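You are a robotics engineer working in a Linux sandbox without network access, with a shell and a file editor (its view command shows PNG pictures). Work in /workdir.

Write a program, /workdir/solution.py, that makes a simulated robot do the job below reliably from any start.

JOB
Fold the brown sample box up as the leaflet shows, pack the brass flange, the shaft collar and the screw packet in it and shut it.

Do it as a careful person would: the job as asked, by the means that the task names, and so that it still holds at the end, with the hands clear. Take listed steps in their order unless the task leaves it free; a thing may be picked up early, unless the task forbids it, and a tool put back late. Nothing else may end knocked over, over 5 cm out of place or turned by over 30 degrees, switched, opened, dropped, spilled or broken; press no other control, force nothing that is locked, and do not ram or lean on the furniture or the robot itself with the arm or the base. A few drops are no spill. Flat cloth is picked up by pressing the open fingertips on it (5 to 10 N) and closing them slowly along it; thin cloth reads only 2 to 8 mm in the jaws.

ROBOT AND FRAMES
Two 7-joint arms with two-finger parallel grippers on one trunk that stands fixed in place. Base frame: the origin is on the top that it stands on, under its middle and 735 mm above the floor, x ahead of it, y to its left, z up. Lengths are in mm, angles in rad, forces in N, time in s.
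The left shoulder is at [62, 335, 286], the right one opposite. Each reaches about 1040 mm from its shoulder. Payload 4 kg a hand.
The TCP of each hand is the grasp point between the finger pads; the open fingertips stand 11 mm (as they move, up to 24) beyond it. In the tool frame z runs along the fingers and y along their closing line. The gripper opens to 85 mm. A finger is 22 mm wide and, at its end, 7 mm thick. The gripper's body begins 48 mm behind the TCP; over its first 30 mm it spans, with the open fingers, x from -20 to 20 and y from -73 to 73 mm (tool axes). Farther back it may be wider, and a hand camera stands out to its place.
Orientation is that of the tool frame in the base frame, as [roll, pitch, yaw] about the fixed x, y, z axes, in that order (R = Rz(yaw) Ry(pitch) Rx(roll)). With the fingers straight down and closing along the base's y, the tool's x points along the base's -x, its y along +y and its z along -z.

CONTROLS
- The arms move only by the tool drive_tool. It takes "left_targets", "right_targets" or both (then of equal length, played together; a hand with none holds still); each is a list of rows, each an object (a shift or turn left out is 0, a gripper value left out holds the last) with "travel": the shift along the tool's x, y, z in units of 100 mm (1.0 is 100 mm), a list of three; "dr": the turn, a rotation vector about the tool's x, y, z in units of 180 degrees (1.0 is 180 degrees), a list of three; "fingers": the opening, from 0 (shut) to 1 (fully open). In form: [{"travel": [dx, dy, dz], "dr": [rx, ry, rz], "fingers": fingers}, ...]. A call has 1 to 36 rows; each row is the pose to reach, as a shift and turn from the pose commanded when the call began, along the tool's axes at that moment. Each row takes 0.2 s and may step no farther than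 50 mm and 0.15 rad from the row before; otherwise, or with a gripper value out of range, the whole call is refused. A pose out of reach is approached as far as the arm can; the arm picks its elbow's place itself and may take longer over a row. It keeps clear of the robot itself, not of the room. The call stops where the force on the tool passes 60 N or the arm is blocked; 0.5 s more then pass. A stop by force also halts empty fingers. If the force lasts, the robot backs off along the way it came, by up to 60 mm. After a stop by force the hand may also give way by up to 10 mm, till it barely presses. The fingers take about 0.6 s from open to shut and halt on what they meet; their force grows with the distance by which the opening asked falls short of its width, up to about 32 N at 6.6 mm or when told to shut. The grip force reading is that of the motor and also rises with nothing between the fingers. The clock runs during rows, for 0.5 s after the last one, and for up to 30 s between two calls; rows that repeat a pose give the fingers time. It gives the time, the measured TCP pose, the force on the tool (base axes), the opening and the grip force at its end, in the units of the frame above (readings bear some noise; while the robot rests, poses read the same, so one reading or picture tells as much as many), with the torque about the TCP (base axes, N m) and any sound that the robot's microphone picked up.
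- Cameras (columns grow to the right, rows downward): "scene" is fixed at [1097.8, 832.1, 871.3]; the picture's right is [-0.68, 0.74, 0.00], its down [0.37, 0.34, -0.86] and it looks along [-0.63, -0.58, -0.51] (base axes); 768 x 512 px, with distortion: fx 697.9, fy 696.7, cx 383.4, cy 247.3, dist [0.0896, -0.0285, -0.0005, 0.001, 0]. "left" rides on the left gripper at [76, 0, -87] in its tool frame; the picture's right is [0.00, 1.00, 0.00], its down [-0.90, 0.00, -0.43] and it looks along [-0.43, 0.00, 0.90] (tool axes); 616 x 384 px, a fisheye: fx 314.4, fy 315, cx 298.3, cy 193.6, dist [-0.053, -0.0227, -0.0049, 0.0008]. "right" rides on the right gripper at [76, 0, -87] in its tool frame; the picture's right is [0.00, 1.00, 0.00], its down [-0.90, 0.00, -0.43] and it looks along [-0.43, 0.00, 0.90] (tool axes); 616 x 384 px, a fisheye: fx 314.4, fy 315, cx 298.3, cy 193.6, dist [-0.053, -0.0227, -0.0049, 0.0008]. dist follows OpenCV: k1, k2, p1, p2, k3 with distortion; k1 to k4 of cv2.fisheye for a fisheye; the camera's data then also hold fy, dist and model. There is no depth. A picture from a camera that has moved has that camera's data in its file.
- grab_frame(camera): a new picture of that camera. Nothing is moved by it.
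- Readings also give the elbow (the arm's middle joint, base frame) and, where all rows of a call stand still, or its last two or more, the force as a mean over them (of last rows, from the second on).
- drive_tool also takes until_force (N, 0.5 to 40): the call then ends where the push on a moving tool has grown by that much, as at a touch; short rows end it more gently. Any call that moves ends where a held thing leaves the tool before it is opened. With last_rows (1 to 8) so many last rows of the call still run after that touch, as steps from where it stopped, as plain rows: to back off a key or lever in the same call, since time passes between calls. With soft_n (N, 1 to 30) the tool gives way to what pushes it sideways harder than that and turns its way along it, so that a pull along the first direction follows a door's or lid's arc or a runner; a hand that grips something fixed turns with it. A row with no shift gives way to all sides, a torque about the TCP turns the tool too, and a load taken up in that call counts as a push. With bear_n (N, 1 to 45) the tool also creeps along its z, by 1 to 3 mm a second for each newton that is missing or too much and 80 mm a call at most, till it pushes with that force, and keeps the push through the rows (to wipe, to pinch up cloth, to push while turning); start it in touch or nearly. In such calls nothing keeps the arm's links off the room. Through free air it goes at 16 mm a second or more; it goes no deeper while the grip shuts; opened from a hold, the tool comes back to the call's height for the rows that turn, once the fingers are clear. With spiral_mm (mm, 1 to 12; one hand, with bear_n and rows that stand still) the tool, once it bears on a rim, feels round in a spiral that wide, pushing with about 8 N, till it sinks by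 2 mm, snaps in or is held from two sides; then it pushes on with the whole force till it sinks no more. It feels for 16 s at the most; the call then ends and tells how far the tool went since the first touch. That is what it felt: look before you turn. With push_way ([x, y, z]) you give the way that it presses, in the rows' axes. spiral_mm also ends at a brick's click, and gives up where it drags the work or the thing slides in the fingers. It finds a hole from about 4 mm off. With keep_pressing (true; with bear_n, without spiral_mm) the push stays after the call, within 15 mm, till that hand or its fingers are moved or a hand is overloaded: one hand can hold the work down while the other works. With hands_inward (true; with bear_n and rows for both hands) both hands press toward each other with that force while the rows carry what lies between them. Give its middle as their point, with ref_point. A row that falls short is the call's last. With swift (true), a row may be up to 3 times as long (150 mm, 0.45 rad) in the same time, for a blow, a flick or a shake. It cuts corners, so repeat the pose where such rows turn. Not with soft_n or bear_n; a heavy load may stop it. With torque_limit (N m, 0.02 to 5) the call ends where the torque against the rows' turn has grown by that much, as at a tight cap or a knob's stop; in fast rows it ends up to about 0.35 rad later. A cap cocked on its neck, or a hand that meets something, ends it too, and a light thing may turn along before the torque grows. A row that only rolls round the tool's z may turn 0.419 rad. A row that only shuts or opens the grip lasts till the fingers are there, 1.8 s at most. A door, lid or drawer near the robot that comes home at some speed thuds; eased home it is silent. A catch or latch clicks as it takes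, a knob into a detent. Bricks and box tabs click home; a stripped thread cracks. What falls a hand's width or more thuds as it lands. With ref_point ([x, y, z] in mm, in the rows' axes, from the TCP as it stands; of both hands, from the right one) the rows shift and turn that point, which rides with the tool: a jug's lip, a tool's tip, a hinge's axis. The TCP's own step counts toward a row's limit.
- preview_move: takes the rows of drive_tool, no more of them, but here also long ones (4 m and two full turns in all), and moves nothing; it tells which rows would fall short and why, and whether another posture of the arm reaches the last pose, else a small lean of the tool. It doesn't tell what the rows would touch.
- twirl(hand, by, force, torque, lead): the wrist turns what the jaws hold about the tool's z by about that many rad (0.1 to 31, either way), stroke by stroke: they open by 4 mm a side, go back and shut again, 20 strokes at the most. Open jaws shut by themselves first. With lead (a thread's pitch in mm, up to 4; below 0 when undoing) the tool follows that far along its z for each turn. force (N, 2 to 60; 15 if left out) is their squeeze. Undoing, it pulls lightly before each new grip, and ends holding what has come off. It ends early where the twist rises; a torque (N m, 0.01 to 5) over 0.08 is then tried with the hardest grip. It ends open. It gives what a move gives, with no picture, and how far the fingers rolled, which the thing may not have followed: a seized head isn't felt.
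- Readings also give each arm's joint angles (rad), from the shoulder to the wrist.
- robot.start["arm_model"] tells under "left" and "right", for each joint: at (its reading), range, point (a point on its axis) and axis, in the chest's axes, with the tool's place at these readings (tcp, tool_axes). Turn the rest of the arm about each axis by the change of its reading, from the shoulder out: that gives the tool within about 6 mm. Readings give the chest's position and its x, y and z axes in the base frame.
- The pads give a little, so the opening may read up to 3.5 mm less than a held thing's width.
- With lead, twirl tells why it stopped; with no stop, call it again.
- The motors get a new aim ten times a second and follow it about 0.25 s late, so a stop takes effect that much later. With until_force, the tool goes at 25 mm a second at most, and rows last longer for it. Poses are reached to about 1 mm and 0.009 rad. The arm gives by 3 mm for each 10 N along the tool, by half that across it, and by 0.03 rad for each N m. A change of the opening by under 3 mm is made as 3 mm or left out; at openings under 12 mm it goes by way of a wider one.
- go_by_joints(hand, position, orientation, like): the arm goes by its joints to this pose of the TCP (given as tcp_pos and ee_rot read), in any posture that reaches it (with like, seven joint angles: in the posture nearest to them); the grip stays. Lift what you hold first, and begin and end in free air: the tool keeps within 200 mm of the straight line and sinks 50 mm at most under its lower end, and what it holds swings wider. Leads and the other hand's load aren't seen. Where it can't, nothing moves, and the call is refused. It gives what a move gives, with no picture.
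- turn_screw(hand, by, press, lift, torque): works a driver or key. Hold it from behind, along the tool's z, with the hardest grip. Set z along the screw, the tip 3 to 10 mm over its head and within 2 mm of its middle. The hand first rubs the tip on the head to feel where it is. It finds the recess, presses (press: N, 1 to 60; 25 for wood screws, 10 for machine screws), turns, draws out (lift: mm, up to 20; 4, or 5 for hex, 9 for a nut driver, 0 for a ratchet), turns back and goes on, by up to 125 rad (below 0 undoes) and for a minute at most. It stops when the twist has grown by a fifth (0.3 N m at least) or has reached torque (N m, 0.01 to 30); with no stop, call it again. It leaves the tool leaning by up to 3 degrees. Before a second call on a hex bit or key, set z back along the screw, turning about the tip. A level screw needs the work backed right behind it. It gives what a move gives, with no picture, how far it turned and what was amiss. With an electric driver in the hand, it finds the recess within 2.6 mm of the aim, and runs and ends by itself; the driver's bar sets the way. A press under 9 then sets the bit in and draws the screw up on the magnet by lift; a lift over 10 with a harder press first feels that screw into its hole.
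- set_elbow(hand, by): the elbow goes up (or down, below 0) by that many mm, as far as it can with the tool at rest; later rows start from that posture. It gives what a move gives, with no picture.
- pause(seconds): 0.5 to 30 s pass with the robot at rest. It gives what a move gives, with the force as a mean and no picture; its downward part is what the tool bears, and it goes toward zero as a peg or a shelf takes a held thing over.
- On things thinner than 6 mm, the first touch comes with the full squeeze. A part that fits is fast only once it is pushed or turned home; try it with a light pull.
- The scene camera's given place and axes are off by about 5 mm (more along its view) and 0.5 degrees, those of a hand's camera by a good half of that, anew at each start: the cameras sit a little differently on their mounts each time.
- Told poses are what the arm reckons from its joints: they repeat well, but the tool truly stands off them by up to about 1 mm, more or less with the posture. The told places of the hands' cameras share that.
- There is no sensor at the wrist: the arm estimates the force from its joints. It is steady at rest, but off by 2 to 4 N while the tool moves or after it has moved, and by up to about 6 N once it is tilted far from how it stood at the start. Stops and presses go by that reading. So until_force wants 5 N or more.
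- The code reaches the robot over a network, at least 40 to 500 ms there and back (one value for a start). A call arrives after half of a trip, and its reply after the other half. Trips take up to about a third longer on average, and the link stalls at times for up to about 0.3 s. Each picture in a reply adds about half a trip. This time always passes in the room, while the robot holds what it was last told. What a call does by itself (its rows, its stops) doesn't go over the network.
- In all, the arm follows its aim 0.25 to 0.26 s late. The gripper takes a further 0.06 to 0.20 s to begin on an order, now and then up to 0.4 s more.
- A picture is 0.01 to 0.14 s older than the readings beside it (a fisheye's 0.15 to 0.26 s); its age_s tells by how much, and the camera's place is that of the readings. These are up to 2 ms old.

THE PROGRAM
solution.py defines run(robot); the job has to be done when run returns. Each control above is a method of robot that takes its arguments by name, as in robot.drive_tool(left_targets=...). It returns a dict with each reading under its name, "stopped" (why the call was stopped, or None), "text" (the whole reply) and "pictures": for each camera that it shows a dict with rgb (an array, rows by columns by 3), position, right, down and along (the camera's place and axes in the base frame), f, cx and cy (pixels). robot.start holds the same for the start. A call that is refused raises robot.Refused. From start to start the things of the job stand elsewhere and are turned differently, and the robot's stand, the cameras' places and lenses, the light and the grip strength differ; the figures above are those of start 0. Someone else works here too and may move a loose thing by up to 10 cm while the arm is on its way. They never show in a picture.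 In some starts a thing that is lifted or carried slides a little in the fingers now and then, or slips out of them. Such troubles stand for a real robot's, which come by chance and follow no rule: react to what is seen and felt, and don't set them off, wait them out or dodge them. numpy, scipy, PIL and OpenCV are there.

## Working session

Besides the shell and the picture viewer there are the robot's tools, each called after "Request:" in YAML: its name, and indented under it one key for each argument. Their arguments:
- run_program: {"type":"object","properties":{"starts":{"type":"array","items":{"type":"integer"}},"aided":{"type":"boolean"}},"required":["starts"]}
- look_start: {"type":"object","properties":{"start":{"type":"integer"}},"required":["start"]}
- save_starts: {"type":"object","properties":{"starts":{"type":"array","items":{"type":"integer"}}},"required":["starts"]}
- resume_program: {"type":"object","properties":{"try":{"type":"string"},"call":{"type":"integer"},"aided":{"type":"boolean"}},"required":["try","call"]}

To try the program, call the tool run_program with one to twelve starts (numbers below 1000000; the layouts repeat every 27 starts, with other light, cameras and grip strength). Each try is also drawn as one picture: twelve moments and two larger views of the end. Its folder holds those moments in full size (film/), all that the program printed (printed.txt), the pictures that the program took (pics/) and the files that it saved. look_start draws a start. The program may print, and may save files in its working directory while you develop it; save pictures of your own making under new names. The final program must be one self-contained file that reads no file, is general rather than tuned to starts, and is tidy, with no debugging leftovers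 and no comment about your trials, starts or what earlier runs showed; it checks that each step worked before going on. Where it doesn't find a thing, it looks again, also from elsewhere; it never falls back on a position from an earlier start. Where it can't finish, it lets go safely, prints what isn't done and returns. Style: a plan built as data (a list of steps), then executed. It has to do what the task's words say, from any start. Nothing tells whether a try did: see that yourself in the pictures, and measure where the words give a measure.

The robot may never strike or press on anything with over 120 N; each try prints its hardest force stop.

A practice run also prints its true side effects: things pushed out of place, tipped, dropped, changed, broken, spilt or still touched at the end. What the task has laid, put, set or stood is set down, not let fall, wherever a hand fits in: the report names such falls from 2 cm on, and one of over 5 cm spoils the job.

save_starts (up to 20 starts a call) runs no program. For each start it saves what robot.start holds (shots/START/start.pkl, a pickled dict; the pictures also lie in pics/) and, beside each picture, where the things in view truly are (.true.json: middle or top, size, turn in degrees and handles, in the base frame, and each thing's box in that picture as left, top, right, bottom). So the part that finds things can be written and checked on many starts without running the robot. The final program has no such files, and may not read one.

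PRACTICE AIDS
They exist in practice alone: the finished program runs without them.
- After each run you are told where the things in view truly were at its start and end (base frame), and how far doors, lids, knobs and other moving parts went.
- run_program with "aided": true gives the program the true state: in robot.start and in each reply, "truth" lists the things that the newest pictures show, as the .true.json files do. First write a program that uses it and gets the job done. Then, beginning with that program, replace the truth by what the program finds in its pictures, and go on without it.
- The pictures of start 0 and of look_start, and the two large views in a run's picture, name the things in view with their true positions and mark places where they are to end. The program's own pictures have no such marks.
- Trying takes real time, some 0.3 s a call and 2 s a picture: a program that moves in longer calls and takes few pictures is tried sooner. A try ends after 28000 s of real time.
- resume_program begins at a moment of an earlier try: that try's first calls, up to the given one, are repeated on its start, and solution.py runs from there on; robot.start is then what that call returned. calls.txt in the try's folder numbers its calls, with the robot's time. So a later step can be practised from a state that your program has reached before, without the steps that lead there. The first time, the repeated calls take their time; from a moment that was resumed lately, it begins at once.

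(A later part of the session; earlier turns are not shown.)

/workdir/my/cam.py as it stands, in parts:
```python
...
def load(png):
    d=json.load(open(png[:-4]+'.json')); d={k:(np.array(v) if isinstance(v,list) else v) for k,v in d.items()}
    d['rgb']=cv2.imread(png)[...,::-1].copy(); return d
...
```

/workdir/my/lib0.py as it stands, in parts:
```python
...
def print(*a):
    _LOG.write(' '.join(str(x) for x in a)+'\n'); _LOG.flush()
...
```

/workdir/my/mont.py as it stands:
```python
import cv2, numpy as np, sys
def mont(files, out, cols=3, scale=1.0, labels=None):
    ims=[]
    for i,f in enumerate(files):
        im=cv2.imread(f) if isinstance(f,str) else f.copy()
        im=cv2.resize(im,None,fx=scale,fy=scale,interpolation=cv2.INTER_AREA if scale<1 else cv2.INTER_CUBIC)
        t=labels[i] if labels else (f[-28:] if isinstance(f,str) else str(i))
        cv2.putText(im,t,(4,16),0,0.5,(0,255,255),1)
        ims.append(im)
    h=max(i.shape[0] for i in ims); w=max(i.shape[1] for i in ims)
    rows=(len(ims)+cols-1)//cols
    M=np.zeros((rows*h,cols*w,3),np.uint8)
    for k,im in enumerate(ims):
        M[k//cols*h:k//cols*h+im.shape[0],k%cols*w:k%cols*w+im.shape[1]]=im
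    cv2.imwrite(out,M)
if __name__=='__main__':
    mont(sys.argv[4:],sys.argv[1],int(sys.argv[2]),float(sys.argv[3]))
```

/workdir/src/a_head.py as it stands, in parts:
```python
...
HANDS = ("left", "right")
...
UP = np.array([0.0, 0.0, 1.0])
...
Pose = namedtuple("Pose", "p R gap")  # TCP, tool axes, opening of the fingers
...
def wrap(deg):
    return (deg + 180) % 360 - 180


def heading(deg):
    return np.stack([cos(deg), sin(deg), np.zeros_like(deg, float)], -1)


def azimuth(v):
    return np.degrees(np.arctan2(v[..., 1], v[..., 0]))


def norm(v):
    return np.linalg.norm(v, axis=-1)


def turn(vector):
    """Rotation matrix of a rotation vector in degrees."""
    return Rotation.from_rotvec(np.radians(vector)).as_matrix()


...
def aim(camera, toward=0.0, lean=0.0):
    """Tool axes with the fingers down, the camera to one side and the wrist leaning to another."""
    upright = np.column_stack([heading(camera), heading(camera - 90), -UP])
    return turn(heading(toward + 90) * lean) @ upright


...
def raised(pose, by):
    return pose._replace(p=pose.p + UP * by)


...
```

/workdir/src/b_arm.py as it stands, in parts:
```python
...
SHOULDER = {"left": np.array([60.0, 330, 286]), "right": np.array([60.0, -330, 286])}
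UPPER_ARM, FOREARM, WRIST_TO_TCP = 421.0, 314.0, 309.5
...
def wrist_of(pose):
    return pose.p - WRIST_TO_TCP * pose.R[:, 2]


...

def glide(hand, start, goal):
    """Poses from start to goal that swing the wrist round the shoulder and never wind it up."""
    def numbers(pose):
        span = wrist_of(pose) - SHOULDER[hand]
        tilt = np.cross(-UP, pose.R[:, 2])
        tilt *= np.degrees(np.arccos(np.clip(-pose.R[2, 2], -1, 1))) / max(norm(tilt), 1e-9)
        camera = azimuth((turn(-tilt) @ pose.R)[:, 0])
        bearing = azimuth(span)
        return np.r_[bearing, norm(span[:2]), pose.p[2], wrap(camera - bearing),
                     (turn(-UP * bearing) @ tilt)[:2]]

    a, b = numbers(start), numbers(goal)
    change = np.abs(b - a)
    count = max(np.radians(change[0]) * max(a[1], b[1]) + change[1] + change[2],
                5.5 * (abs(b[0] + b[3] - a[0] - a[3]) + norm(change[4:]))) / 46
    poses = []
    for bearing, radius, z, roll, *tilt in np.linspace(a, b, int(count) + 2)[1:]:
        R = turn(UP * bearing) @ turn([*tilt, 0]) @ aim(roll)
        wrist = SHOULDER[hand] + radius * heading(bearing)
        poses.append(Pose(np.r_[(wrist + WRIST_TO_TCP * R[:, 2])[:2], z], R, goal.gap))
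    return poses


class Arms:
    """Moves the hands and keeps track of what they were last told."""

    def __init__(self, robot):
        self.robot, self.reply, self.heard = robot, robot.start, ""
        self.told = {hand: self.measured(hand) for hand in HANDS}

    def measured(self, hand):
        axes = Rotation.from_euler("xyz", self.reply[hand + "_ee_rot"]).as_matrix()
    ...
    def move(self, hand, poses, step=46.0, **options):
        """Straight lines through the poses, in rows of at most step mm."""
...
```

Request:
run_program:
  starts: [2,12,19]
  aided: true

```text
start 2: the program crashed; ended at 18 s after 11 calls; force stops 0; side effects: none; picture: runs/044_start2/film.png
truly, at the start (base frame, mm): brown sample box middle [140.0, 100.0, 2.0], turned -108.0 degrees; brass flange middle [140.0, 266.0, 9.0], turned -169.0 degrees; brown sample box inside top [141.0, 99.0, 3.0], turned -108.0 degrees; shaft collar middle [258.0, 243.0, 9.0], turned 76.0 degrees; screw packet middle [27.0, -156.0, 9.0], turned 79.0 degrees; brown sample box lid flap middle [366.0, 26.0, 2.0], turned to 0.0 degrees (shut 90.0, open 0.0); brown sample box lid middle [295.0, 49.0, 2.0], turned to -0.0 degrees (shut 90.0, open 0.0); brown sample box right lid wing middle [270.0, -36.0, 2.0], turned to 0.0 degrees (shut 90.0, open 0.0); brown sample box left lid wing middle [325.0, 133.0, 2.0], turned to 0.0 degrees (shut 90.0, open 0.0); brown sample box back wall middle [220.0, 74.0, 2.0], turned to -0.0 degrees (shut 90.0, open 0.0); brown sample box right back ear middle [189.0, -20.0, 2.0], turned to 0.0 degrees (shut 90.0, open 0.0); brown sample box left back ear middle [250.0, 168.0, 2.0], turned to 0.0 degrees (shut 90.0, open 0.0); brown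 sample box right side middle [109.0, 6.0, 2.0], turned to -0.0 degrees (shut 90.0, open 0.0); brown sample box left side middle [170.0, 194.0, 2.0], turned to -0.0 degrees (shut 90.0, open 0.0); leaflet middle [364.0, -336.0, 133.0], turned -98.0 degrees
truly, at the end (base frame, mm): brown sample box middle [140.0, 100.0, 2.0], turned -108.0 degrees; brass flange middle [140.0, 266.0, 9.0], turned -169.0 degrees; brown sample box inside top [141.0, 99.0, 3.0], turned -108.0 degrees; shaft collar middle [258.0, 243.0, 9.0], turned 76.0 degrees; screw packet middle [27.0, -156.0, 9.0], turned 79.0 degrees; leaflet middle [364.0, -336.0, 133.0], turned -98.0 degrees; brown sample box left lid wing middle [325.0, 133.0, 2.0], turned to 0.0 degrees (shut 90.0, open 0.0); brown sample box left back ear middle [250.0, 168.0, 2.0], turned to 0.0 degrees (shut 90.0, open 0.0); brown sample box lid middle [295.0, 49.0, 2.0], turned to -0.0 degrees (shut 90.0, open 0.0); brown sample box right lid wing middle [270.0, -36.0, 2.0], turned to 0.0 degrees (shut 90.0, open 0.0); brown sample box back wall middle [220.0, 74.0, 2.0], turned to -0.0 degrees (shut 90.0, open 0.0); brown sample box lid flap middle [366.0, 26.0, 2.0], turned to 0.0 degrees (shut 90.0, open 0.0); brown sample box left side middle [170.0, 194.0, 2.0], turned to -0.0 degrees (shut 90.0, open 0.0); brown sample box right back ear middle [189.0, -20.0, 2.0], turned to 0.0 degrees (shut 90.0, open 0.0); brown sample box left front ear middle [88.0, 221.0, 2.0], turned to -0.0 degrees (shut 90.0, open 0.0); brown sample box right side middle [109.0, 6.0, 2.0], turned to -0.0 degrees (shut 90.0, open 0.0)
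truly, parts that move: brown sample box lid flap turns from 90 (shut) to 0 (open) degrees: 0 at the start, 0 to 0 on the way, 0 at the end; brown sample box lid turns from 90 (shut) to 0 (open) degrees: -0 at the start, -0 to -0 on the way, -0 at the end; brown sample box right lid wing turns from 90 (shut) to 0 (open) degrees: 0 at the start, 0 to 0 on the way, 0 at the end; brown sample box left lid wing turns from 90 (shut) to 0 (open) degrees: 0 at the start, 0 to 0 on the way, 0 at the end; brown sample box back wall turns from 90 (shut) to 0 (open) degrees: -0 at the start, -0 to -0 on the way, -0 at the end; brown sample box right back ear turns from 90 (shut) to 0 (open) degrees: 0 at the start, 0 to 0 on the way, 0 at the end; brown sample box left back ear turns from 90 (shut) to 0 (open) degrees: 0 at the start, 0 to 0 on the way, 0 at the end; brown sample box right side turns from 90 (shut) to 0 (open) degrees: -0 at the start, -0 to -0 on the way, -0 at the end
left [0.354, 0.033, -0.258, 1.787, 0.009, 1.321, -0.614] [73.1, 331.0, 706.0] [ 69.78354243 323.22677832 706.83180223] [318.9 149.6 319.8]
right [0.771, 0.024, 0.176, 1.796, -0.002, 1.323, -0.593] [72.0, -326.0, 706.1] [  69.78354243 -323.22677832  706.83180223] [ 320.7 -150.2  319.8]
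Traceback (most recent call last):
  File "solution.py", line 260, in run
    pickle.dump(out,open('survey.pkl','wb'))
    ~~~~~~~~~~~^^^^^^^^^^^^^^^^^^^^^^^^^^^^^
_pickle.PicklingError: Can't pickle <class '<run_path>.Pose'>: import of module '<run_path>' failed

start 12: the program crashed; ended at 5 s after 3 calls; force stops 0; side effects: none; picture: runs/044_start12/film.png
truly, at the start (base frame, mm): brown sample box middle [57.0, -186.0, 2.0], turned -88.0 degrees; brass flange middle [186.0, -14.0, 9.0], turned 20.0 degrees; brown sample box inside top [58.0, -186.0, 3.0], turned -88.0 degrees; shaft collar middle [81.0, -37.0, 9.0], turned -78.0 degrees; screw packet middle [23.0, -464.0, 9.0], turned -78.0 degrees; leaflet middle [319.0, -558.0, 133.0], turned -78.0 degrees; brown sample box lid flap middle [294.0, -178.0, 2.0], turned to 0.0 degrees (shut 90.0, open 0.0); brown sample box left lid wing middle [219.0, -92.0, 2.0], turned to 0.0 degrees (shut 90.0, open 0.0); brown sample box lid middle [220.0, -180.0, 2.0], turned to -0.0 degrees (shut 90.0, open 0.0); brown sample box left back ear middle [137.0, -84.0, 2.0], turned to 0.0 degrees (shut 90.0, open 0.0); brown sample box right lid wing middle [226.0, -269.0, 2.0], turned to 0.0 degrees (shut 90.0, open 0.0); brown sample box back wall middle [141.0, -183.0, 2.0], turned to -0.0 degrees (shut 90.0, open 0.0); brown sample box right back ear middle [144.0, -282.0, 2.0], turned to 0.0 degrees (shut 90.0, open 0.0); brown sample box left side middle [53.0, -87.0, 2.0], turned to -0.0 degrees (shut 90.0, open 0.0)
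truly, at the end (base frame, mm): brown sample box middle [57.0, -186.0, 2.0], turned -88.0 degrees; brass flange middle [186.0, -14.0, 9.0], turned 20.0 degrees; brown sample box inside top [58.0, -186.0, 3.0], turned -88.0 degrees; shaft collar middle [81.0, -37.0, 9.0], turned -78.0 degrees; screw packet middle [23.0, -464.0, 9.0], turned -78.0 degrees; leaflet middle [319.0, -558.0, 133.0], turned -78.0 degrees
truly, parts that move: brown sample box lid flap turns from 90 (shut) to 0 (open) degrees: 0 at the start, 0 to 0 on the way, 0 at the end; brown sample box left lid wing turns from 90 (shut) to 0 (open) degrees: 0 at the start, 0 to 0 on the way, 0 at the end; brown sample box lid turns from 90 (shut) to 0 (open) degrees: -0 at the start, -0 to -0 on the way, -0 at the end; brown sample box left back ear turns from 90 (shut) to 0 (open) degrees: 0 at the start, 0 to 0 on the way, 0 at the end; brown sample box right lid wing turns from 90 (shut) to 0 (open) degrees: 0 at the start, 0 to 0 on the way, 0 at the end; brown sample box back wall turns from 90 (shut) to 0 (open) degrees: -0 at the start, -0 to -0 on the way, -0 at the end; brown sample box right back ear turns from 90 (shut) to 0 (open) degrees: 0 at the start, 0 to 0 on the way, 0 at the end; brown sample box left side turns from 90 (shut) to 0 (open) degrees: -0 at the start, -0 to -0 on the way, -0 at the end
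Traceback (most recent call last):
  File "solution.py", line 255, in run
    A.move(h,glide(h,A.told[h],Pose(np.array([300,s*500,320.]),aim(s*70),85))); shot(h)
    ~~~~~~^^^^^^^^^^^^^^^^^^^^^^^^^^^^^^^^^^^^^^^^^^^^^^^^^^^^^^^^^^^^^^^^^^^^
  File "solution.py", line 214, in move
    self.drive(hand, rows[first:first + 36], options)
    ~~~~~~~~~~^^^^^^^^^^^^^^^^^^^^^^^^^^^^^^^^^^^^^^^
  File "solution.py", line 230, in drive
    raise Trouble(f"the {hand} hand was stopped: {self.reply['stopped']}")
<run_path>.Trouble: the left hand was stopped: stopped in row 13 (left hand): the arm was blocked; the commanded pose is now the measured one

start 19: the program crashed; ended at 20 s after 11 calls; force stops 0; side effects: none; picture: runs/044_start19/film.png
truly, at the start (base frame, mm): brown sample box middle [82.0, -190.0, 2.0], turned 95.0 degrees; brass flange middle [155.0, -334.0, 9.0], turned 129.0 degrees; brown sample box inside top [80.0, -190.0, 3.0], turned 95.0 degrees; shaft collar middle [251.0, -346.0, 9.0], turned 70.0 degrees; screw packet middle [238.0, 190.0, 9.0], turned 24.0 degrees
truly, at the end (base frame, mm): brown sample box middle [82.0, -190.0, 2.0], turned 95.0 degrees; brass flange middle [155.0, -334.0, 9.0], turned 129.0 degrees; brown sample box inside top [80.0, -190.0, 3.0], turned 95.0 degrees; shaft collar middle [251.0, -346.0, 9.0], turned 70.0 degrees; screw packet middle [238.0, 190.0, 9.0], turned 24.0 degrees; brown sample box inner wall middle [217.0, -178.0, 2.0], turned to 0.0 degrees (shut 90.0, open 0.0); brown sample box wall top middle [192.0, -181.0, 2.0], turned to -0.0 degrees (shut 90.0, open 0.0); brown sample box front wall middle [166.0, -183.0, 2.0], turned to -0.0 degrees (shut 90.0, open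 0.0); brown sample box right front ear middle [160.0, -84.0, 2.0], turned to -0.0 degrees (shut 90.0, open 0.0); brown sample box left front ear middle [177.0, -281.0, 2.0], turned to -0.0 degrees (shut 90.0, open 0.0); brown sample box right side middle [74.0, -91.0, 2.0], turned to -0.0 degrees (shut 90.0, open 0.0); brown sample box left side middle [91.0, -289.0, 2.0], turned to -0.0 degrees (shut 90.0, open 0.0)
truly, parts that move: brown sample box left front ear turns from 90 (shut) to 0 (open) degrees: -0 at the start, -0 to -0 on the way, -0 at the end; brown sample box left side turns from 90 (shut) to 0 (open) degrees: -0 at the start, -0 to -0 on the way, -0 at the end; brown sample box right front ear turns from 90 (shut) to 0 (open) degrees: -0 at the start, -0 to -0 on the way, -0 at the end; brown sample box inner wall turns from 90 (shut) to 0 (open) degrees: 0 at the start, 0 to 0 on the way, 0 at the end; brown sample box wall top turns from 90 (shut) to 0 (open) degrees: -0 at the start, -0 to -0 on the way, -0 at the end; brown sample box front wall turns from 90 (shut) to 0 (open) degrees: -0 at the start, -0 to -0 on the way, -0 at the end; brown sample box right side turns from 90 (shut) to 0 (open) degrees: -0 at the start, -0 to -0 on the way, -0 at the end
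left [0.497, 0.031, -0.112, 1.787, 0.005, 1.323, -0.609] [73.8, 329.0, 706.0] [ 69.78354243 323.22677832 706.83180223] [319.9 149.1 319.6]
right [0.089, 0.049, -0.538, 1.777, 0.03, 1.325, -0.637] [78.0, -335.0, 706.1] [  69.78354243 -323.22677832  706.83180223] [ 319.6 -149.6  320.1]
Traceback (most recent call last):
  File "solution.py", line 260, in run
    pickle.dump(out,open('survey.pkl','wb'))
    ~~~~~~~~~~~^^^^^^^^^^^^^^^^^^^^^^^^^^^^^
_pickle.PicklingError: Can't pickle <class '<run_path>.Pose'>: import of module '<run_path>' failed
```

```bash
cd /workdir; cat runs/044*/printed.txt; ls runs/044*/ runs/044*/pics; tail -2 runs/044*/calls.txt
```

```text
Traceback (most recent call last):
  File "solution.py", line 255, in run
    A.move(h,glide(h,A.told[h],Pose(np.array([300,s*500,320.]),aim(s*70),85))); shot(h)
    ~~~~~~^^^^^^^^^^^^^^^^^^^^^^^^^^^^^^^^^^^^^^^^^^^^^^^^^^^^^^^^^^^^^^^^^^^^
  File "solution.py", line 214, in move
    self.drive(hand, rows[first:first + 36], options)
    ~~~~~~~~~~^^^^^^^^^^^^^^^^^^^^^^^^^^^^^^^^^^^^^^^
  File "solution.py", line 230, in drive
    raise Trouble(f"the {hand} hand was stopped: {self.reply['stopped']}")
<run_path>.Trouble: the left hand was stopped: stopped in row 13 (left hand): the arm was blocked; the commanded pose is now the measured one
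left [0.497, 0.031, -0.112, 1.787, 0.005, 1.323, -0.609] [73.8, 329.0, 706.0] [ 69.78354243 323.22677832 706.83180223] [319.9 149.1 319.6]
right [0.089, 0.049, -0.538, 1.777, 0.03, 1.325, -0.637] [78.0, -335.0, 706.1] [  69.78354243 -323.22677832  706.83180223] [ 319.6 -149.6  320.1]
Traceback (most recent call last):
  File "solution.py", line 260, in run
    pickle.dump(out,open('survey.pkl','wb'))
    ~~~~~~~~~~~^^^^^^^^^^^^^^^^^^^^^^^^^^^^^
_pickle.PicklingError: Can't pickle <class '<run_path>.Pose'>: import of module '<run_path>' failed
left [0.354, 0.033, -0.258, 1.787, 0.009, 1.321, -0.614] [73.1, 331.0, 706.0] [ 69.78354243 323.22677832 706.83180223] [318.9 149.6 319.8]
right [0.771, 0.024, 0.176, 1.796, -0.002, 1.323, -0.593] [72.0, -326.0, 706.1] [  69.78354243 -323.22677832  706.83180223] [ 320.7 -150.2  319.8]
Traceback (most recent call last):
  File "solution.py", line 260, in run
    pickle.dump(out,open('survey.pkl','wb'))
    ~~~~~~~~~~~^^^^^^^^^^^^^^^^^^^^^^^^^^^^^
_pickle.PicklingError: Can't pickle <class '<run_path>.Pose'>: import of module '<run_path>' failed
runs/044_start12/:
calls.txt
film
film.png
pics
printed.txt
solution.py

runs/044_start12/pics:
000_left.json
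000_left.png
000_right.json
000_right.png
000_scene.json
000_scene.png

runs/044_start19/:
calls.txt
film
film.png
pics
printed.txt
solution.py
survey.pkl

runs/044_start19/pics:
000_left.json
000_left.png
000_right.json
000_right.png
000_scene.json
000_scene.png
005_left.json
005_left.png
007_right.json
007_right.png
008_scene.json
008_scene.png
010_left.json
010_left.png
013_right.json
013_right.png

runs/044_start2/:
calls.txt
film
film.png
pics
printed.txt
solution.py
survey.pkl

runs/044_start2/pics:
000_left.json
000_left.png
000_right.json
000_right.png
000_scene.json
000_scene.png
005_left.json
005_left.png
008_right.json
008_right.png
009_scene.json
009_scene.png
011_left.json
011_left.png
014_right.json
014_right.pngtail: option used in invalid context -- 2
```

```bash
cd /workdir; python3 - <<'E'
import pickle,numpy as np
for s in range(27):
    S=pickle.load(open(f'shots/{s}/start.pkl','rb'))
    print(s,*[str(np.round(S[h+'_tcp_pos'][:2]).astype(int).tolist())+str(np.round(S[h+'_joint angles'],1).tolist()) for h in('left','right')])
E
cat runs/044_start12/calls.txt
```

```text
0 [541, 47][0.4, 0.6, -0.4, 0.9, 0.2, 1.6, 2.5] [557, -455][0.2, 0.6, 0.9, 1.3, -0.5, 1.4, -2.5]
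1 [434, 467][0.5, 0.3, 1.1, 1.6, -0.3, 1.4, -2.4] [376, 22][0.9, 0.4, 0.1, 1.3, -0.0, 1.5, 2.3]
2 [362, 534][-0.2, 0.1, 0.4, 1.6, -0.1, 1.4, -2.5] [376, 14][0.8, 0.4, 0.0, 1.4, -0.0, 1.4, 2.3]
3 [446, 112][0.1, 0.4, -0.6, 1.4, 0.2, 1.4, 2.4] [505, -202][-0.3, 0.6, -0.9, 1.5, 0.5, 1.4, 2.5]
4 [426, 460][0.1, 0.2, 0.5, 1.7, -0.1, 1.3, -2.7] [372, -52][0.6, 0.3, -0.2, 1.5, 0.0, 1.4, 2.4]
5 [543, -28][0.6, 0.8, -0.2, 0.8, 0.1, 1.6, 2.4] [443, -442][0.4, 0.3, 0.9, 1.7, -0.2, 1.3, -2.6]
6 [449, 307][-0.8, 0.5, -1.3, 1.7, 0.5, 1.3, 2.6] [432, -156][-0.1, 0.3, -0.8, 1.5, 0.2, 1.4, 2.5]
7 [496, 222][-0.2, 0.5, -0.6, 1.6, 0.3, 1.2, 2.7] [480, -254][-0.4, 0.5, -0.9, 1.6, 0.4, 1.2, 2.6]
8 [542, -30][0.5, 0.8, -0.4, 0.8, 0.3, 1.6, 2.4] [365, -566][-0.4, 0.2, 0.4, 1.6, -0.1, 1.4, -2.4]
9 [477, 458][0.4, 0.4, 1.1, 1.4, -0.4, 1.5, -2.4] [375, -34][0.7, 0.3, -0.1, 1.5, 0.0, 1.3, 2.4]
10 [541, 50][0.4, 0.6, -0.4, 1.0, 0.2, 1.6, 2.5] [422, -398][0.9, 0.5, 1.5, 1.8, -0.5, 1.4, -2.4]
11 [434, 150][-0.1, 0.3, -0.7, 1.5, 0.2, 1.4, 2.5] [514, -177][-0.1, 0.6, -0.8, 1.5, 0.4, 1.2, 2.5]
12 [370, -67][0.9, 0.5, 0.1, 1.3, -0.0, 1.3, 2.3] [408, -632][-0.6, 0.4, 0.2, 1.5, -0.1, 1.3, -2.4]
13 [426, 172][-0.0, 0.3, -0.6, 1.6, 0.2, 1.3, 2.6] [412, -204][-0.6, 0.4, -1.3, 1.6, 0.4, 1.5, 2.4]
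14 [433, 157][-0.1, 0.4, -0.7, 1.7, 0.3, 1.2, 2.5] [478, -259][-0.6, 0.7, -1.4, 1.5, 0.6, 1.5, 2.4]
15 [422, 623][-0.6, 0.4, 0.2, 1.5, -0.1, 1.2, -2.4] [374, 38][0.9, 0.5, -0.0, 1.5, 0.0, 1.2, 2.3]
16 [444, 607][-0.4, 0.4, 0.3, 1.5, -0.2, 1.2, -2.4] [374, 46][0.9, 0.5, -0.0, 1.4, 0.0, 1.3, 2.3]
17 [427, 170][-0.1, 0.3, -0.7, 1.6, 0.2, 1.3, 2.5] [484, -246][-0.4, 0.5, -0.9, 1.6, 0.4, 1.2, 2.6]
18 [427, 171][0.0, 0.2, -0.5, 1.5, 0.1, 1.4, 2.6] [427, -170][-0.2, 0.3, -0.8, 1.5, 0.2, 1.4, 2.5]
19 [538, -73][0.6, 0.9, -0.3, 0.5, 0.2, 1.8, 2.4] [427, -619][-0.5, 0.4, 0.2, 1.5, -0.1, 1.2, -2.4]
20 [450, 90][0.3, 0.4, -0.4, 1.5, 0.2, 1.2, 2.4] [416, -350][1.0, 0.4, 1.5, 1.8, -0.5, 1.3, -2.5]
21 [486, 243][-0.2, 0.4, -0.6, 1.6, 0.3, 1.2, 2.7] [450, -94][0.2, 0.5, -0.5, 1.6, 0.2, 1.2, 2.4]
22 [459, 292][-0.7, 0.5, -1.2, 1.6, 0.5, 1.4, 2.5] [440, -135][-0.0, 0.4, -0.7, 1.5, 0.2, 1.3, 2.4]
23 [541, 45][0.4, 0.6, -0.3, 0.9, 0.2, 1.6, 2.5] [410, -357][2.0, -0.7, 1.3, 1.7, 0.7, 1.6, 2.4]
24 [481, 253][-0.4, 0.4, -0.9, 1.5, 0.4, 1.3, 2.6] [438, -142][-0.0, 0.3, -0.7, 1.4, 0.2, 1.4, 2.5]
25 [426, 172][-0.1, 0.3, -0.6, 1.6, 0.2, 1.3, 2.6] [499, -216][-0.4, 0.6, -1.1, 1.4, 0.5, 1.4, 2.4]
26 [481, 253][-0.5, 0.5, -1.1, 1.6, 0.5, 1.4, 2.5] [444, -116][0.1, 0.4, -0.6, 1.5, 0.2, 1.4, 2.4]
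1 1.1 s drive_tool
2 2.1 s drive_tool
3 5.2 s drive_tool
```

View /workdir/runs/044_start12/film.png

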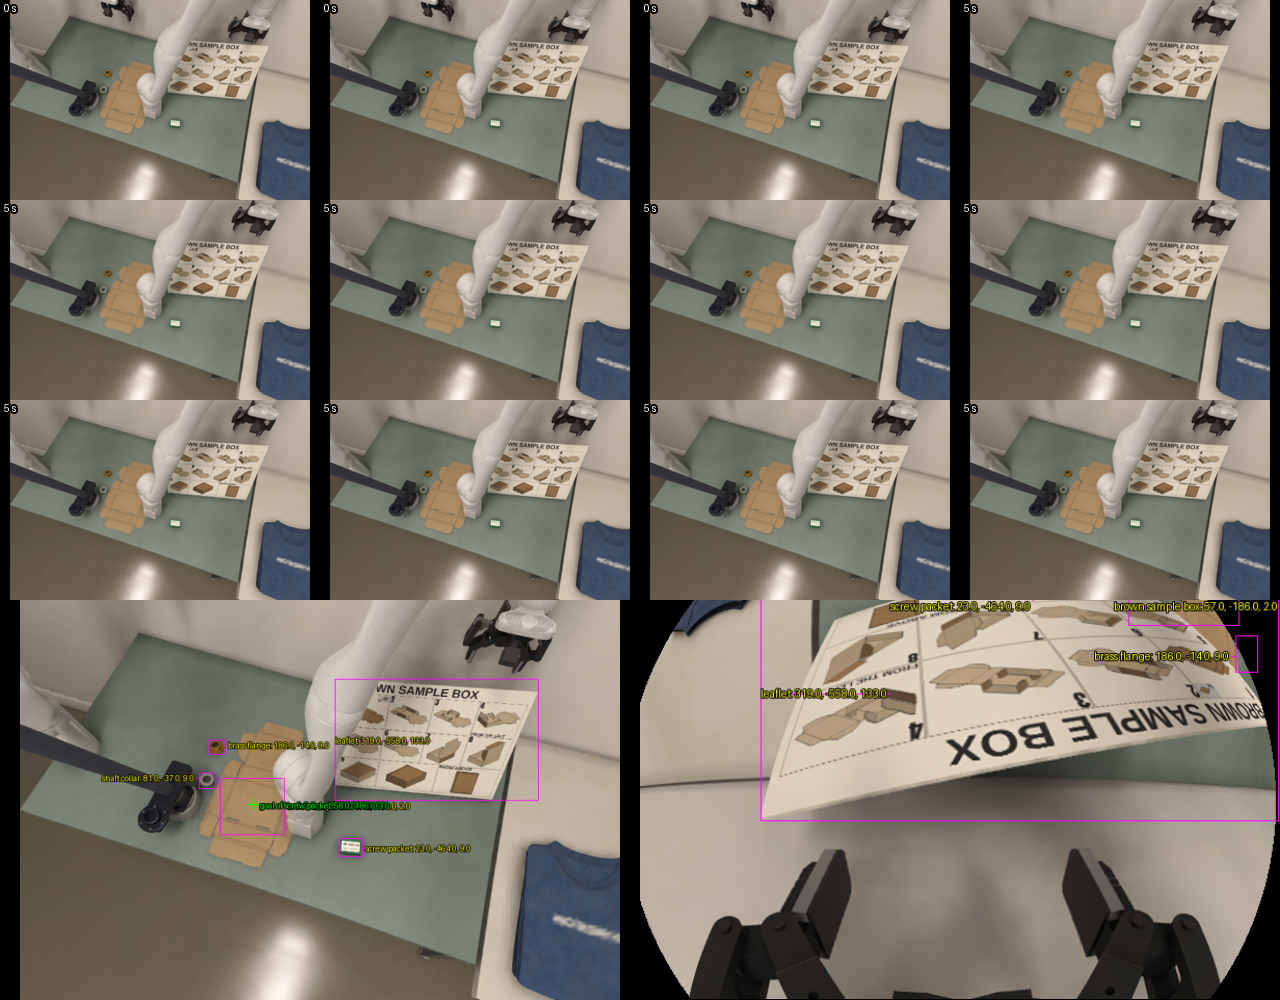

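```bash
cd /workdir/src; python3 - <<'E'
s=open('b_arm.py').read()
a=s.index('def glide'); b=s.index('class Arms')
s=s[:a]+'''def glide(hand, start, goal):
    """Poses from start to goal that keep the wrist off the shoulder and never wind it up."""
    def numbers(pose):
        span = wrist_of(pose) - SHOULDER[hand]
        tilt = np.cross(-UP, pose.R[:, 2])
        tilt *= np.degrees(np.arccos(np.clip(-pose.R[2, 2], -1, 1))) / max(norm(tilt), 1e-9)
        roll = wrap(azimuth((turn(-tilt) @ pose.R)[:, 0]) - azimuth(span))
        return np.r_[span[:2], pose.p[2], roll, (turn(-UP * azimuth(span)) @ tilt)[:2]]

    a, b = numbers(start), numbers(goal)
    swing = azimuth(b) - azimuth(a)
    count = int(max(norm((b - a)[:3]) + abs(swing), 5.6 * (abs(swing + b[3] - a[3]) + norm((b - a)[4:]))) / 42)
    poses = []
    for row in np.linspace(a, b, count + 2)[1:]:
        radius = max(norm(row[:2]), min(norm(a[:2]), norm(b[:2]), 280))
        R = turn(UP * azimuth(row)) @ turn([*row[4:], 0]) @ aim(row[3])
        wrist = SHOULDER[hand] + radius * heading(azimuth(row))
        poses.append(Pose(np.r_[(wrist + WRIST_TO_TCP * R[:, 2])[:2], row[2]], R, goal.gap))
    return poses


'''+s[b:]
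open('b_arm.py','w').write(s)
E
cat > s1.py <<'E'
import pickle
def run(robot):
    A=Arms(robot); out=[]
    def shot(c):
        r=robot.grab_frame(camera=c); out.append((c,dict(r['pictures'][c]),r.get('truth'),{h:tuple(p) for h,p in A.told.items()}))
    for h in HANDS:
        p=A.told[h]; q=p._replace(p=np.r_[min(p.p[0],340),p.p[1],330]); A.move(h,[raised(p,max(0,330-p.p[2])),q])
    for h,s in(('left',1),('right',-1)):
        A.move(h,glide(h,A.told[h],Pose(np.array([300,s*500,320.]),aim(s*70),85))); shot(h)
    shot('scene')
    for h,s in(('left',1),('right',-1)):
        A.move(h,glide(h,A.told[h],Pose(np.array([320,s*150,320.]),aim(0),85))); shot(h)
        print(h,A.reply[h+'_joint angles'],A.reply[h+'_elbow'])
    pickle.dump(out,open('survey.pkl','wb'))
E
cat a_head.py b_arm.py s1.py > ../solution.py
```

```text
(no output)
```

Request:
run_program:
  starts: [12,23,3,26]
  aided: true

```text
start 12: the program ran to its end; ended at 23 s after 11 calls; force stops 0; side effects: none; picture: runs/045_start12/film.png
truly, at the start (base frame, mm): brown sample box middle [57.0, -186.0, 2.0], turned -88.0 degrees; brass flange middle [186.0, -14.0, 9.0], turned 20.0 degrees; brown sample box inside top [58.0, -186.0, 3.0], turned -88.0 degrees; shaft collar middle [81.0, -37.0, 9.0], turned -78.0 degrees; screw packet middle [23.0, -464.0, 9.0], turned -78.0 degrees; leaflet middle [319.0, -558.0, 133.0], turned -78.0 degrees; brown sample box lid flap middle [294.0, -178.0, 2.0], turned to 0.0 degrees (shut 90.0, open 0.0); brown sample box left lid wing middle [219.0, -92.0, 2.0], turned to 0.0 degrees (shut 90.0, open 0.0); brown sample box lid middle [220.0, -180.0, 2.0], turned to -0.0 degrees (shut 90.0, open 0.0); brown sample box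 left back ear middle [137.0, -84.0, 2.0], turned to 0.0 degrees (shut 90.0, open 0.0); brown sample box right lid wing middle [226.0, -269.0, 2.0], turned to 0.0 degrees (shut 90.0, open 0.0); brown sample box back wall middle [141.0, -183.0, 2.0], turned to -0.0 degrees (shut 90.0, open 0.0); brown sample box right back ear middle [144.0, -282.0, 2.0], turned to 0.0 degrees (shut 90.0, open 0.0); brown sample box left side middle [53.0, -87.0, 2.0], turned to -0.0 degrees (shut 90.0, open 0.0)
truly, at the end (base frame, mm): brown sample box middle [57.0, -186.0, 2.0], turned -88.0 degrees; brass flange middle [186.0, -14.0, 9.0], turned 20.0 degrees; brown sample box inside top [58.0, -186.0, 3.0], turned -88.0 degrees; shaft collar middle [81.0, -37.0, 9.0], turned -78.0 degrees; screw packet middle [23.0, -464.0, 9.0], turned -78.0 degrees; brown sample box lid flap middle [294.0, -178.0, 2.0], turned to 0.0 degrees (shut 90.0, open 0.0); brown sample box lid middle [220.0, -180.0, 2.0], turned to -0.0 degrees (shut 90.0, open 0.0); brown sample box left lid wing middle [219.0, -92.0, 2.0], turned to 0.0 degrees (shut 90.0, open 0.0); brown sample box right lid wing middle [226.0, -269.0, 2.0], turned to 0.0 degrees (shut 90.0, open 0.0); brown sample box back wall middle [141.0, -183.0, 2.0], turned to -0.0 degrees (shut 90.0, open 0.0); brown sample box left back ear middle [137.0, -84.0, 2.0], turned to 0.0 degrees (shut 90.0, open 0.0); brown sample box right back ear middle [144.0, -282.0, 2.0], turned to 0.0 degrees (shut 90.0, open 0.0); brown sample box left side middle [53.0, -87.0, 2.0], turned to -0.0 degrees (shut 90.0, open 0.0); brown sample box right side middle [60.0, -285.0, 2.0], turned to -0.0 degrees (shut 90.0, open 0.0)
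truly, parts that move: brown sample box lid flap turns from 90 (shut) to 0 (open) degrees: 0 at the start, 0 to 0 on the way, 0 at the end; brown sample box left lid wing turns from 90 (shut) to 0 (open) degrees: 0 at the start, 0 to 0 on the way, 0 at the end; brown sample box lid turns from 90 (shut) to 0 (open) degrees: -0 at the start, -0 to -0 on the way, -0 at the end; brown sample box left back ear turns from 90 (shut) to 0 (open) degrees: 0 at the start, 0 to 0 on the way, 0 at the end; brown sample box right lid wing turns from 90 (shut) to 0 (open) degrees: 0 at the start, 0 to 0 on the way, 0 at the end; brown sample box back wall turns from 90 (shut) to 0 (open) degrees: -0 at the start, -0 to -0 on the way, -0 at the end; brown sample box right back ear turns from 90 (shut) to 0 (open) degrees: 0 at the start, 0 to 0 on the way, 0 at the end; brown sample box left side turns from 90 (shut) to 0 (open) degrees: -0 at the start, -0 to -0 on the way, -0 at the end
left [0.717, 0.026, 0.12, 1.794, -0.005, 1.323, -0.599] [71.8, 327.1, 706.1]
right [0.028, 0.054, -0.604, 1.775, 0.033, 1.323, -0.639] [80.0, -336.1, 705.9]

start 23: the program ran to its end; ended at 24 s after 11 calls; force stops 0; side effects: none; picture: runs/045_start23/film.png
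truly, at the start (base frame, mm): brown sample box middle [211.0, -60.0, 2.0], turned 77.0 degrees; brass flange middle [200.0, -281.0, 9.0], turned -177.0 degrees; brown sample box inside top [210.0, -60.0, 3.0], turned 77.0 degrees; shaft collar middle [158.0, -194.0, 9.0], turned -60.0 degrees; screw packet middle [114.0, 215.0, 9.0], turned 27.0 degrees; brown sample box left front ear middle [273.0, -176.0, 2.0], turned to -0.0 degrees (shut 90.0, open 0.0); brown sample box right front ear middle [318.0, 16.0, 2.0], turned to -0.0 degrees (shut 90.0, open 0.0); brown sample box inner wall middle [343.0, -91.0, 2.0], turned to -0.0 degrees (shut 90.0, open 0.0); brown sample box wall top middle [318.0, -85.0, 2.0], turned to -0.0 degrees (shut 90.0, open 0.0); brown sample box left side middle [188.0, -157.0, 2.0], turned to -0.0 degrees (shut 90.0, open 0.0); brown sample box front wall middle [293.0, -79.0, 2.0], turned to -0.0 degrees (shut 90.0, open 0.0)
truly, at the end (base frame, mm): brown sample box middle [211.0, -60.0, 2.0], turned 77.0 degrees; brass flange middle [200.0, -281.0, 9.0], turned -177.0 degrees; brown sample box inside top [210.0, -60.0, 3.0], turned 77.0 degrees; shaft collar middle [158.0, -194.0, 9.0], turned -60.0 degrees; screw packet middle [114.0, 215.0, 9.0], turned 27.0 degrees; brown sample box right front ear middle [318.0, 16.0, 2.0], turned to -0.0 degrees (shut 90.0, open 0.0); brown sample box right side middle [234.0, 36.0, 2.0], turned to -0.0 degrees (shut 90.0, open 0.0); brown sample box right back ear middle [153.0, 55.0, 2.0], turned to 0.0 degrees (shut 90.0, open 0.0); brown sample box front wall middle [293.0, -79.0, 2.0], turned to -0.0 degrees (shut 90.0, open 0.0); brown sample box wall top middle [318.0, -85.0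, 2.0], turned to -0.0 degrees (shut 90.0, open 0.0); brown sample box inner wall middle [343.0, -91.0, 2.0], turned to -0.0 degrees (shut 90.0, open 0.0); brown sample box left front ear middle [273.0, -176.0, 2.0], turned to -0.0 degrees (shut 90.0, open 0.0); brown sample box right lid wing middle [70.0, 64.0, 2.0], turned to 0.0 degrees (shut 90.0, open 0.0); brown sample box back wall middle [129.0, -41.0, 2.0], turned to -0.0 degrees (shut 90.0, open 0.0); brown sample box left side middle [188.0, -157.0, 2.0], turned to -0.0 degrees (shut 90.0, open 0.0)
truly, parts that move: brown sample box left front ear turns from 90 (shut) to 0 (open) degrees: -0 at the start, -0 to -0 on the way, -0 at the end; brown sample box right front ear turns from 90 (shut) to 0 (open) degrees: -0 at the start, -0 to -0 on the way, -0 at the end; brown sample box inner wall turns from 90 (shut) to 0 (open) degrees: -0 at the start, -0 to -0 on the way, -0 at the end; brown sample box wall top turns from 90 (shut) to 0 (open) degrees: -0 at the start, -0 to -0 on the way, -0 at the end; brown sample box left side turns from 90 (shut) to 0 (open) degrees: -0 at the start, -0 to -0 on the way, -0 at the end; brown sample box front wall turns from 90 (shut) to 0 (open) degrees: -0 at the start, -0 to -0 on the way, -0 at the end; brown sample box right side turns from 90 (shut) to 0 (open) degrees: -0 at the start, -0 to -0 on the way, -0 at the end; brown sample box right back ear turns from 90 (shut) to 0 (open) degrees: 0 at the start, 0 to 0 on the way, 0 at the end
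left [0.304, 0.037, -0.311, 1.78, 0.014, 1.326, -0.621] [74.9, 331.0, 706.1]
right [1.925, -1.087, 0.771, 1.89, 0.77, 2.047, 3.063] [195.1, -675.0, 484.9]

start 3: the program ran to its end; ended at 26 s after 11 calls; force stops 0; side effects: none; picture: runs/045_start3/film.png
truly, at the start (base frame, mm): brown sample box middle [227.0, 26.0, 2.0], turned 111.0 degrees; brass flange middle [173.0, -150.0, 9.0], turned -31.0 degrees; brown sample box inside top [225.0, 25.0, 3.0], turned 111.0 degrees; shaft collar middle [159.0, -221.0, 9.0], turned -161.0 degrees; screw packet middle [236.0, 214.0, 9.0], turned -5.0 degrees; brown sample box inner wall middle [354.0, 74.0, 2.0], turned to -0.0 degrees (shut 90.0, open 0.0); brown sample box wall top middle [330.0, 65.0, 2.0], turned to -0.0 degrees (shut 90.0, open 0.0); brown sample box front wall middle [306.0, 56.0, 2.0], turned to -0.0 degrees (shut 90.0, open 0.0); brown sample box left front ear middle [343.0, -36.0, 2.0], turned to -0.0 degrees (shut 90.0, open 0.0); brown sample box right front ear middle [273.0, 149.0, 2.0], turned to -0.0 degrees (shut 90.0, open 0.0); brown sample box left side middle [262.0, -67.0, 2.0], turned to -0.0 degrees (shut 90.0, open 0.0); brown sample box right side middle [192.0, 119.0, 2.0], turned to -0.0 degrees (shut 90.0, open 0.0); brown sample box left back ear middle [184.0, -96.0, 2.0], turned to 0.0 degrees (shut 90.0, open 0.0); brown sample box back wall middle [148.0, -4.0, 2.0], turned to -0.0 degrees (shut 90.0, open 0.0)
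truly, at the end (base frame, mm): brown sample box middle [227.0, 26.0, 2.0], turned 111.0 degrees; brass flange middle [173.0, -150.0, 9.0], turned -31.0 degrees; brown sample box inside top [225.0, 25.0, 3.0], turned 111.0 degrees; shaft collar middle [159.0, -221.0, 9.0], turned -161.0 degrees; screw packet middle [236.0, 214.0, 9.0], turned -5.0 degrees; brown sample box right front ear middle [273.0, 149.0, 2.0], turned to -0.0 degrees (shut 90.0, open 0.0); brown sample box inner wall middle [354.0, 74.0, 2.0], turned to -0.0 degrees (shut 90.0, open 0.0); brown sample box wall top middle [330.0, 65.0, 2.0], turned to -0.0 degrees (shut 90.0, open 0.0); brown sample box front wall middle [306.0, 56.0, 2.0], turned to -0.0 degrees (shut 90.0, open 0.0); brown sample box left side middle [262.0, -67.0, 2.0], turned to -0.0 degrees (shut 90.0, open 0.0); brown sample box left front ear middle [343.0, -36.0, 2.0], turned to -0.0 degrees (shut 90.0, open 0.0); brown sample box right side middle [192.0, 119.0, 2.0], turned to -0.0 degrees (shut 90.0, open 0.0); brown sample box left back ear middle [184.0, -96.0, 2.0], turned to 0.0 degrees (shut 90.0, open 0.0); brown sample box right back ear middle [114.0, 89.0, 2.0], turned to 0.0 degrees (shut 90.0, open 0.0); brown sample box left lid wing middle [103.0, -115.0, 2.0], turned to 0.0 degrees (shut 90.0, open 0.0); brown sample box back wall middle [148.0, -4.0, 2.0], turned to -0.0 degrees (shut 90.0, open 0.0)
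truly, parts that move: brown sample box inner wall turns from 90 (shut) to 0 (open) degrees: -0 at the start, -0 to -0 on the way, -0 at the end; brown sample box wall top turns from 90 (shut) to 0 (open) degrees: -0 at the start, -0 to -0 on the way, -0 at the end; brown sample box front wall turns from 90 (shut) to 0 (open) degrees: -0 at the start, -0 to -0 on the way, -0 at the end; brown sample box left front ear turns from 90 (shut) to 0 (open) degrees: -0 at the start, -0 to -0 on the way, -0 at the end; brown sample box right front ear turns from 90 (shut) to 0 (open) degrees: -0 at the start, -0 to -0 on the way, -0 at the end; brown sample box left side turns from 90 (shut) to 0 (open) degrees: -0 at the start, -0 to -0 on the way, -0 at the end; brown sample box right side turns from 90 (shut) to 0 (open) degrees: -0 at the start, -0 to -0 on the way, -0 at the end; brown sample box left back ear turns from 90 (shut) to 0 (open) degrees: 0 at the start, 0 to 0 on the way, 0 at the end
left [0.038, 0.052, -0.59, 1.775, 0.033, 1.325, -0.637] [78.2, 336.1, 705.9]
right [-0.592, 0.209, -1.396, 1.763, 0.211, 1.344, -0.848] [122.1, -383.9, 699.0]

start 26: the program ran to its end; ended at 26 s after 11 calls; force stops 0; side effects: none; picture: runs/045_start26/film.png
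truly, at the start (base frame, mm): brown sample box middle [168.0, -1.0, 2.0], turned -108.0 degrees; brass flange middle [12.0, 110.0, 9.0], turned 101.0 degrees; brown sample box inside top [169.0, -1.0, 3.0], turned -108.0 degrees; shaft collar middle [89.0, 166.0, 9.0], turned 82.0 degrees; screw packet middle [134.0, -212.0, 9.0], turned 90.0 degrees; brown sample box lid flap middle [393.0, -75.0, 2.0], turned to 0.0 degrees (shut 90.0, open 0.0); brown sample box lid middle [323.0, -52.0, 2.0], turned to -0.0 degrees (shut 90.0, open 0.0); brown sample box right lid wing middle [297.0, -137.0, 2.0], turned to 0.0 degrees (shut 90.0, open 0.0); brown sample box left lid wing middle [353.0, 31.0, 2.0], turned to 0.0 degrees (shut 90.0, open 0.0); brown sample box back wall middle [248.0, -27.0, 2.0], turned to -0.0 degrees (shut 90.0, open 0.0); brown sample box right back ear middle [216.0, -121.0, 2.0], turned to 0.0 degrees (shut 90.0, open 0.0); leaflet middle [403.0, -424.0, 133.0], turned -94.0 degrees; brown sample box left back ear middle [278.0, 67.0, 2.0], turned to 0.0 degrees (shut 90.0, open 0.0); brown sample box left side middle [199.0, 93.0, 2.0], turned to -0.0 degrees (shut 90.0, open 0.0); brown sample box right side middle [137.0, -95.0, 2.0], turned to -0.0 degrees (shut 90.0, open 0.0)
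truly, at the end (base frame, mm): brown sample box middle [168.0, -1.0, 2.0], turned -108.0 degrees; brass flange middle [12.0, 110.0, 9.0], turned 101.0 degrees; brown sample box inside top [169.0, -1.0, 3.0], turned -108.0 degrees; shaft collar middle [89.0, 166.0, 9.0], turned 82.0 degrees; screw packet middle [134.0, -212.0, 9.0], turned 90.0 degrees; brown sample box right lid wing middle [297.0, -137.0, 2.0], turned to 0.0 degrees (shut 90.0, open 0.0); brown sample box left back ear middle [278.0, 67.0, 2.0], turned to 0.0 degrees (shut 90.0, open 0.0); brown sample box lid middle [323.0, -52.0, 2.0], turned to -0.0 degrees (shut 90.0, open 0.0); brown sample box lid flap middle [393.0, -75.0, 2.0], turned to 0.0 degrees (shut 90.0, open 0.0); brown sample box right back ear middle [216.0, -121.0, 2.0], turned to 0.0 degrees (shut 90.0, open 0.0); brown sample box left lid wing middle [353.0, 31.0, 2.0], turned to 0.0 degrees (shut 90.0, open 0.0); brown sample box left side middle [199.0, 93.0, 2.0], turned to -0.0 degrees (shut 90.0, open 0.0); brown sample box back wall middle [248.0, -27.0, 2.0], turned to -0.0 degrees (shut 90.0, open 0.0); leaflet middle [403.0, -424.0, 133.0], turned -94.0 degrees; brown sample box right side middle [137.0, -95.0, 2.0], turned to -0.0 degrees (shut 90.0, open 0.0); brown sample box left front ear middle [116.0, 120.0, 2.0], turned to -0.0 degrees (shut 90.0, open 0.0)
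truly, parts that move: brown sample box lid flap turns from 90 (shut) to 0 (open) degrees: 0 at the start, 0 to 0 on the way, 0 at the end; brown sample box lid turns from 90 (shut) to 0 (open) degrees: -0 at the start, -0 to -0 on the way, -0 at the end; brown sample box right lid wing turns from 90 (shut) to 0 (open) degrees: 0 at the start, 0 to 0 on the way, 0 at the end; brown sample box left lid wing turns from 90 (shut) to 0 (open) degrees: 0 at the start, 0 to 0 on the way, 0 at the end; brown sample box back wall turns from 90 (shut) to 0 (open) degrees: -0 at the start, -0 to -0 on the way, -0 at the end; brown sample box right back ear turns from 90 (shut) to 0 (open) degrees: 0 at the start, 0 to 0 on the way, 0 at the end; brown sample box left back ear turns from 90 (shut) to 0 (open) degrees: 0 at the start, 0 to 0 on the way, 0 at the end; brown sample box left side turns from 90 (shut) to 0 (open) degrees: -0 at the start, -0 to -0 on the way, -0 at the end
left [-1.534, -0.813, -1.091, 1.763, -0.714, 1.775, 0.438] [39.9, 20.8, 571.0]
right [0.026, 0.052, -0.606, 1.775, 0.031, 1.321, -0.641] [78.1, -336.1, 705.8]
```

```bash
cd /workdir; cat runs/045*/printed.txt; ls runs/045_start23/pics
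```

```text
left [0.717, 0.026, 0.12, 1.794, -0.005, 1.323, -0.599] [71.8, 327.1, 706.1]
right [0.028, 0.054, -0.604, 1.775, 0.033, 1.323, -0.639] [80.0, -336.1, 705.9]
left [0.304, 0.037, -0.311, 1.78, 0.014, 1.326, -0.621] [74.9, 331.0, 706.1]
right [1.925, -1.087, 0.771, 1.89, 0.77, 2.047, 3.063] [195.1, -675.0, 484.9]
left [-1.534, -0.813, -1.091, 1.763, -0.714, 1.775, 0.438] [39.9, 20.8, 571.0]
right [0.026, 0.052, -0.606, 1.775, 0.031, 1.321, -0.641] [78.1, -336.1, 705.8]
left [0.038, 0.052, -0.59, 1.775, 0.033, 1.325, -0.637] [78.2, 336.1, 705.9]
right [-0.592, 0.209, -1.396, 1.763, 0.211, 1.344, -0.848] [122.1, -383.9, 699.0]
000_left.json
000_left.png
000_right.json
000_right.png
000_scene.json
000_scene.png
005_left.json
005_left.png
007_right.json
007_right.png
008_scene.json
008_scene.png
010_left.json
010_left.png
013_right.json
013_right.png
```

```bash
cd /workdir
python3 my/mont.py my/m1.png 4 0.62 $(for r in 045_start12 045_start3 044_start19; do ls runs/$r/pics/0{05,06,07,08,09,10,11,12,13,14}_{left,right}.png 2>/dev/null; done)
```

```text
(no output)
```

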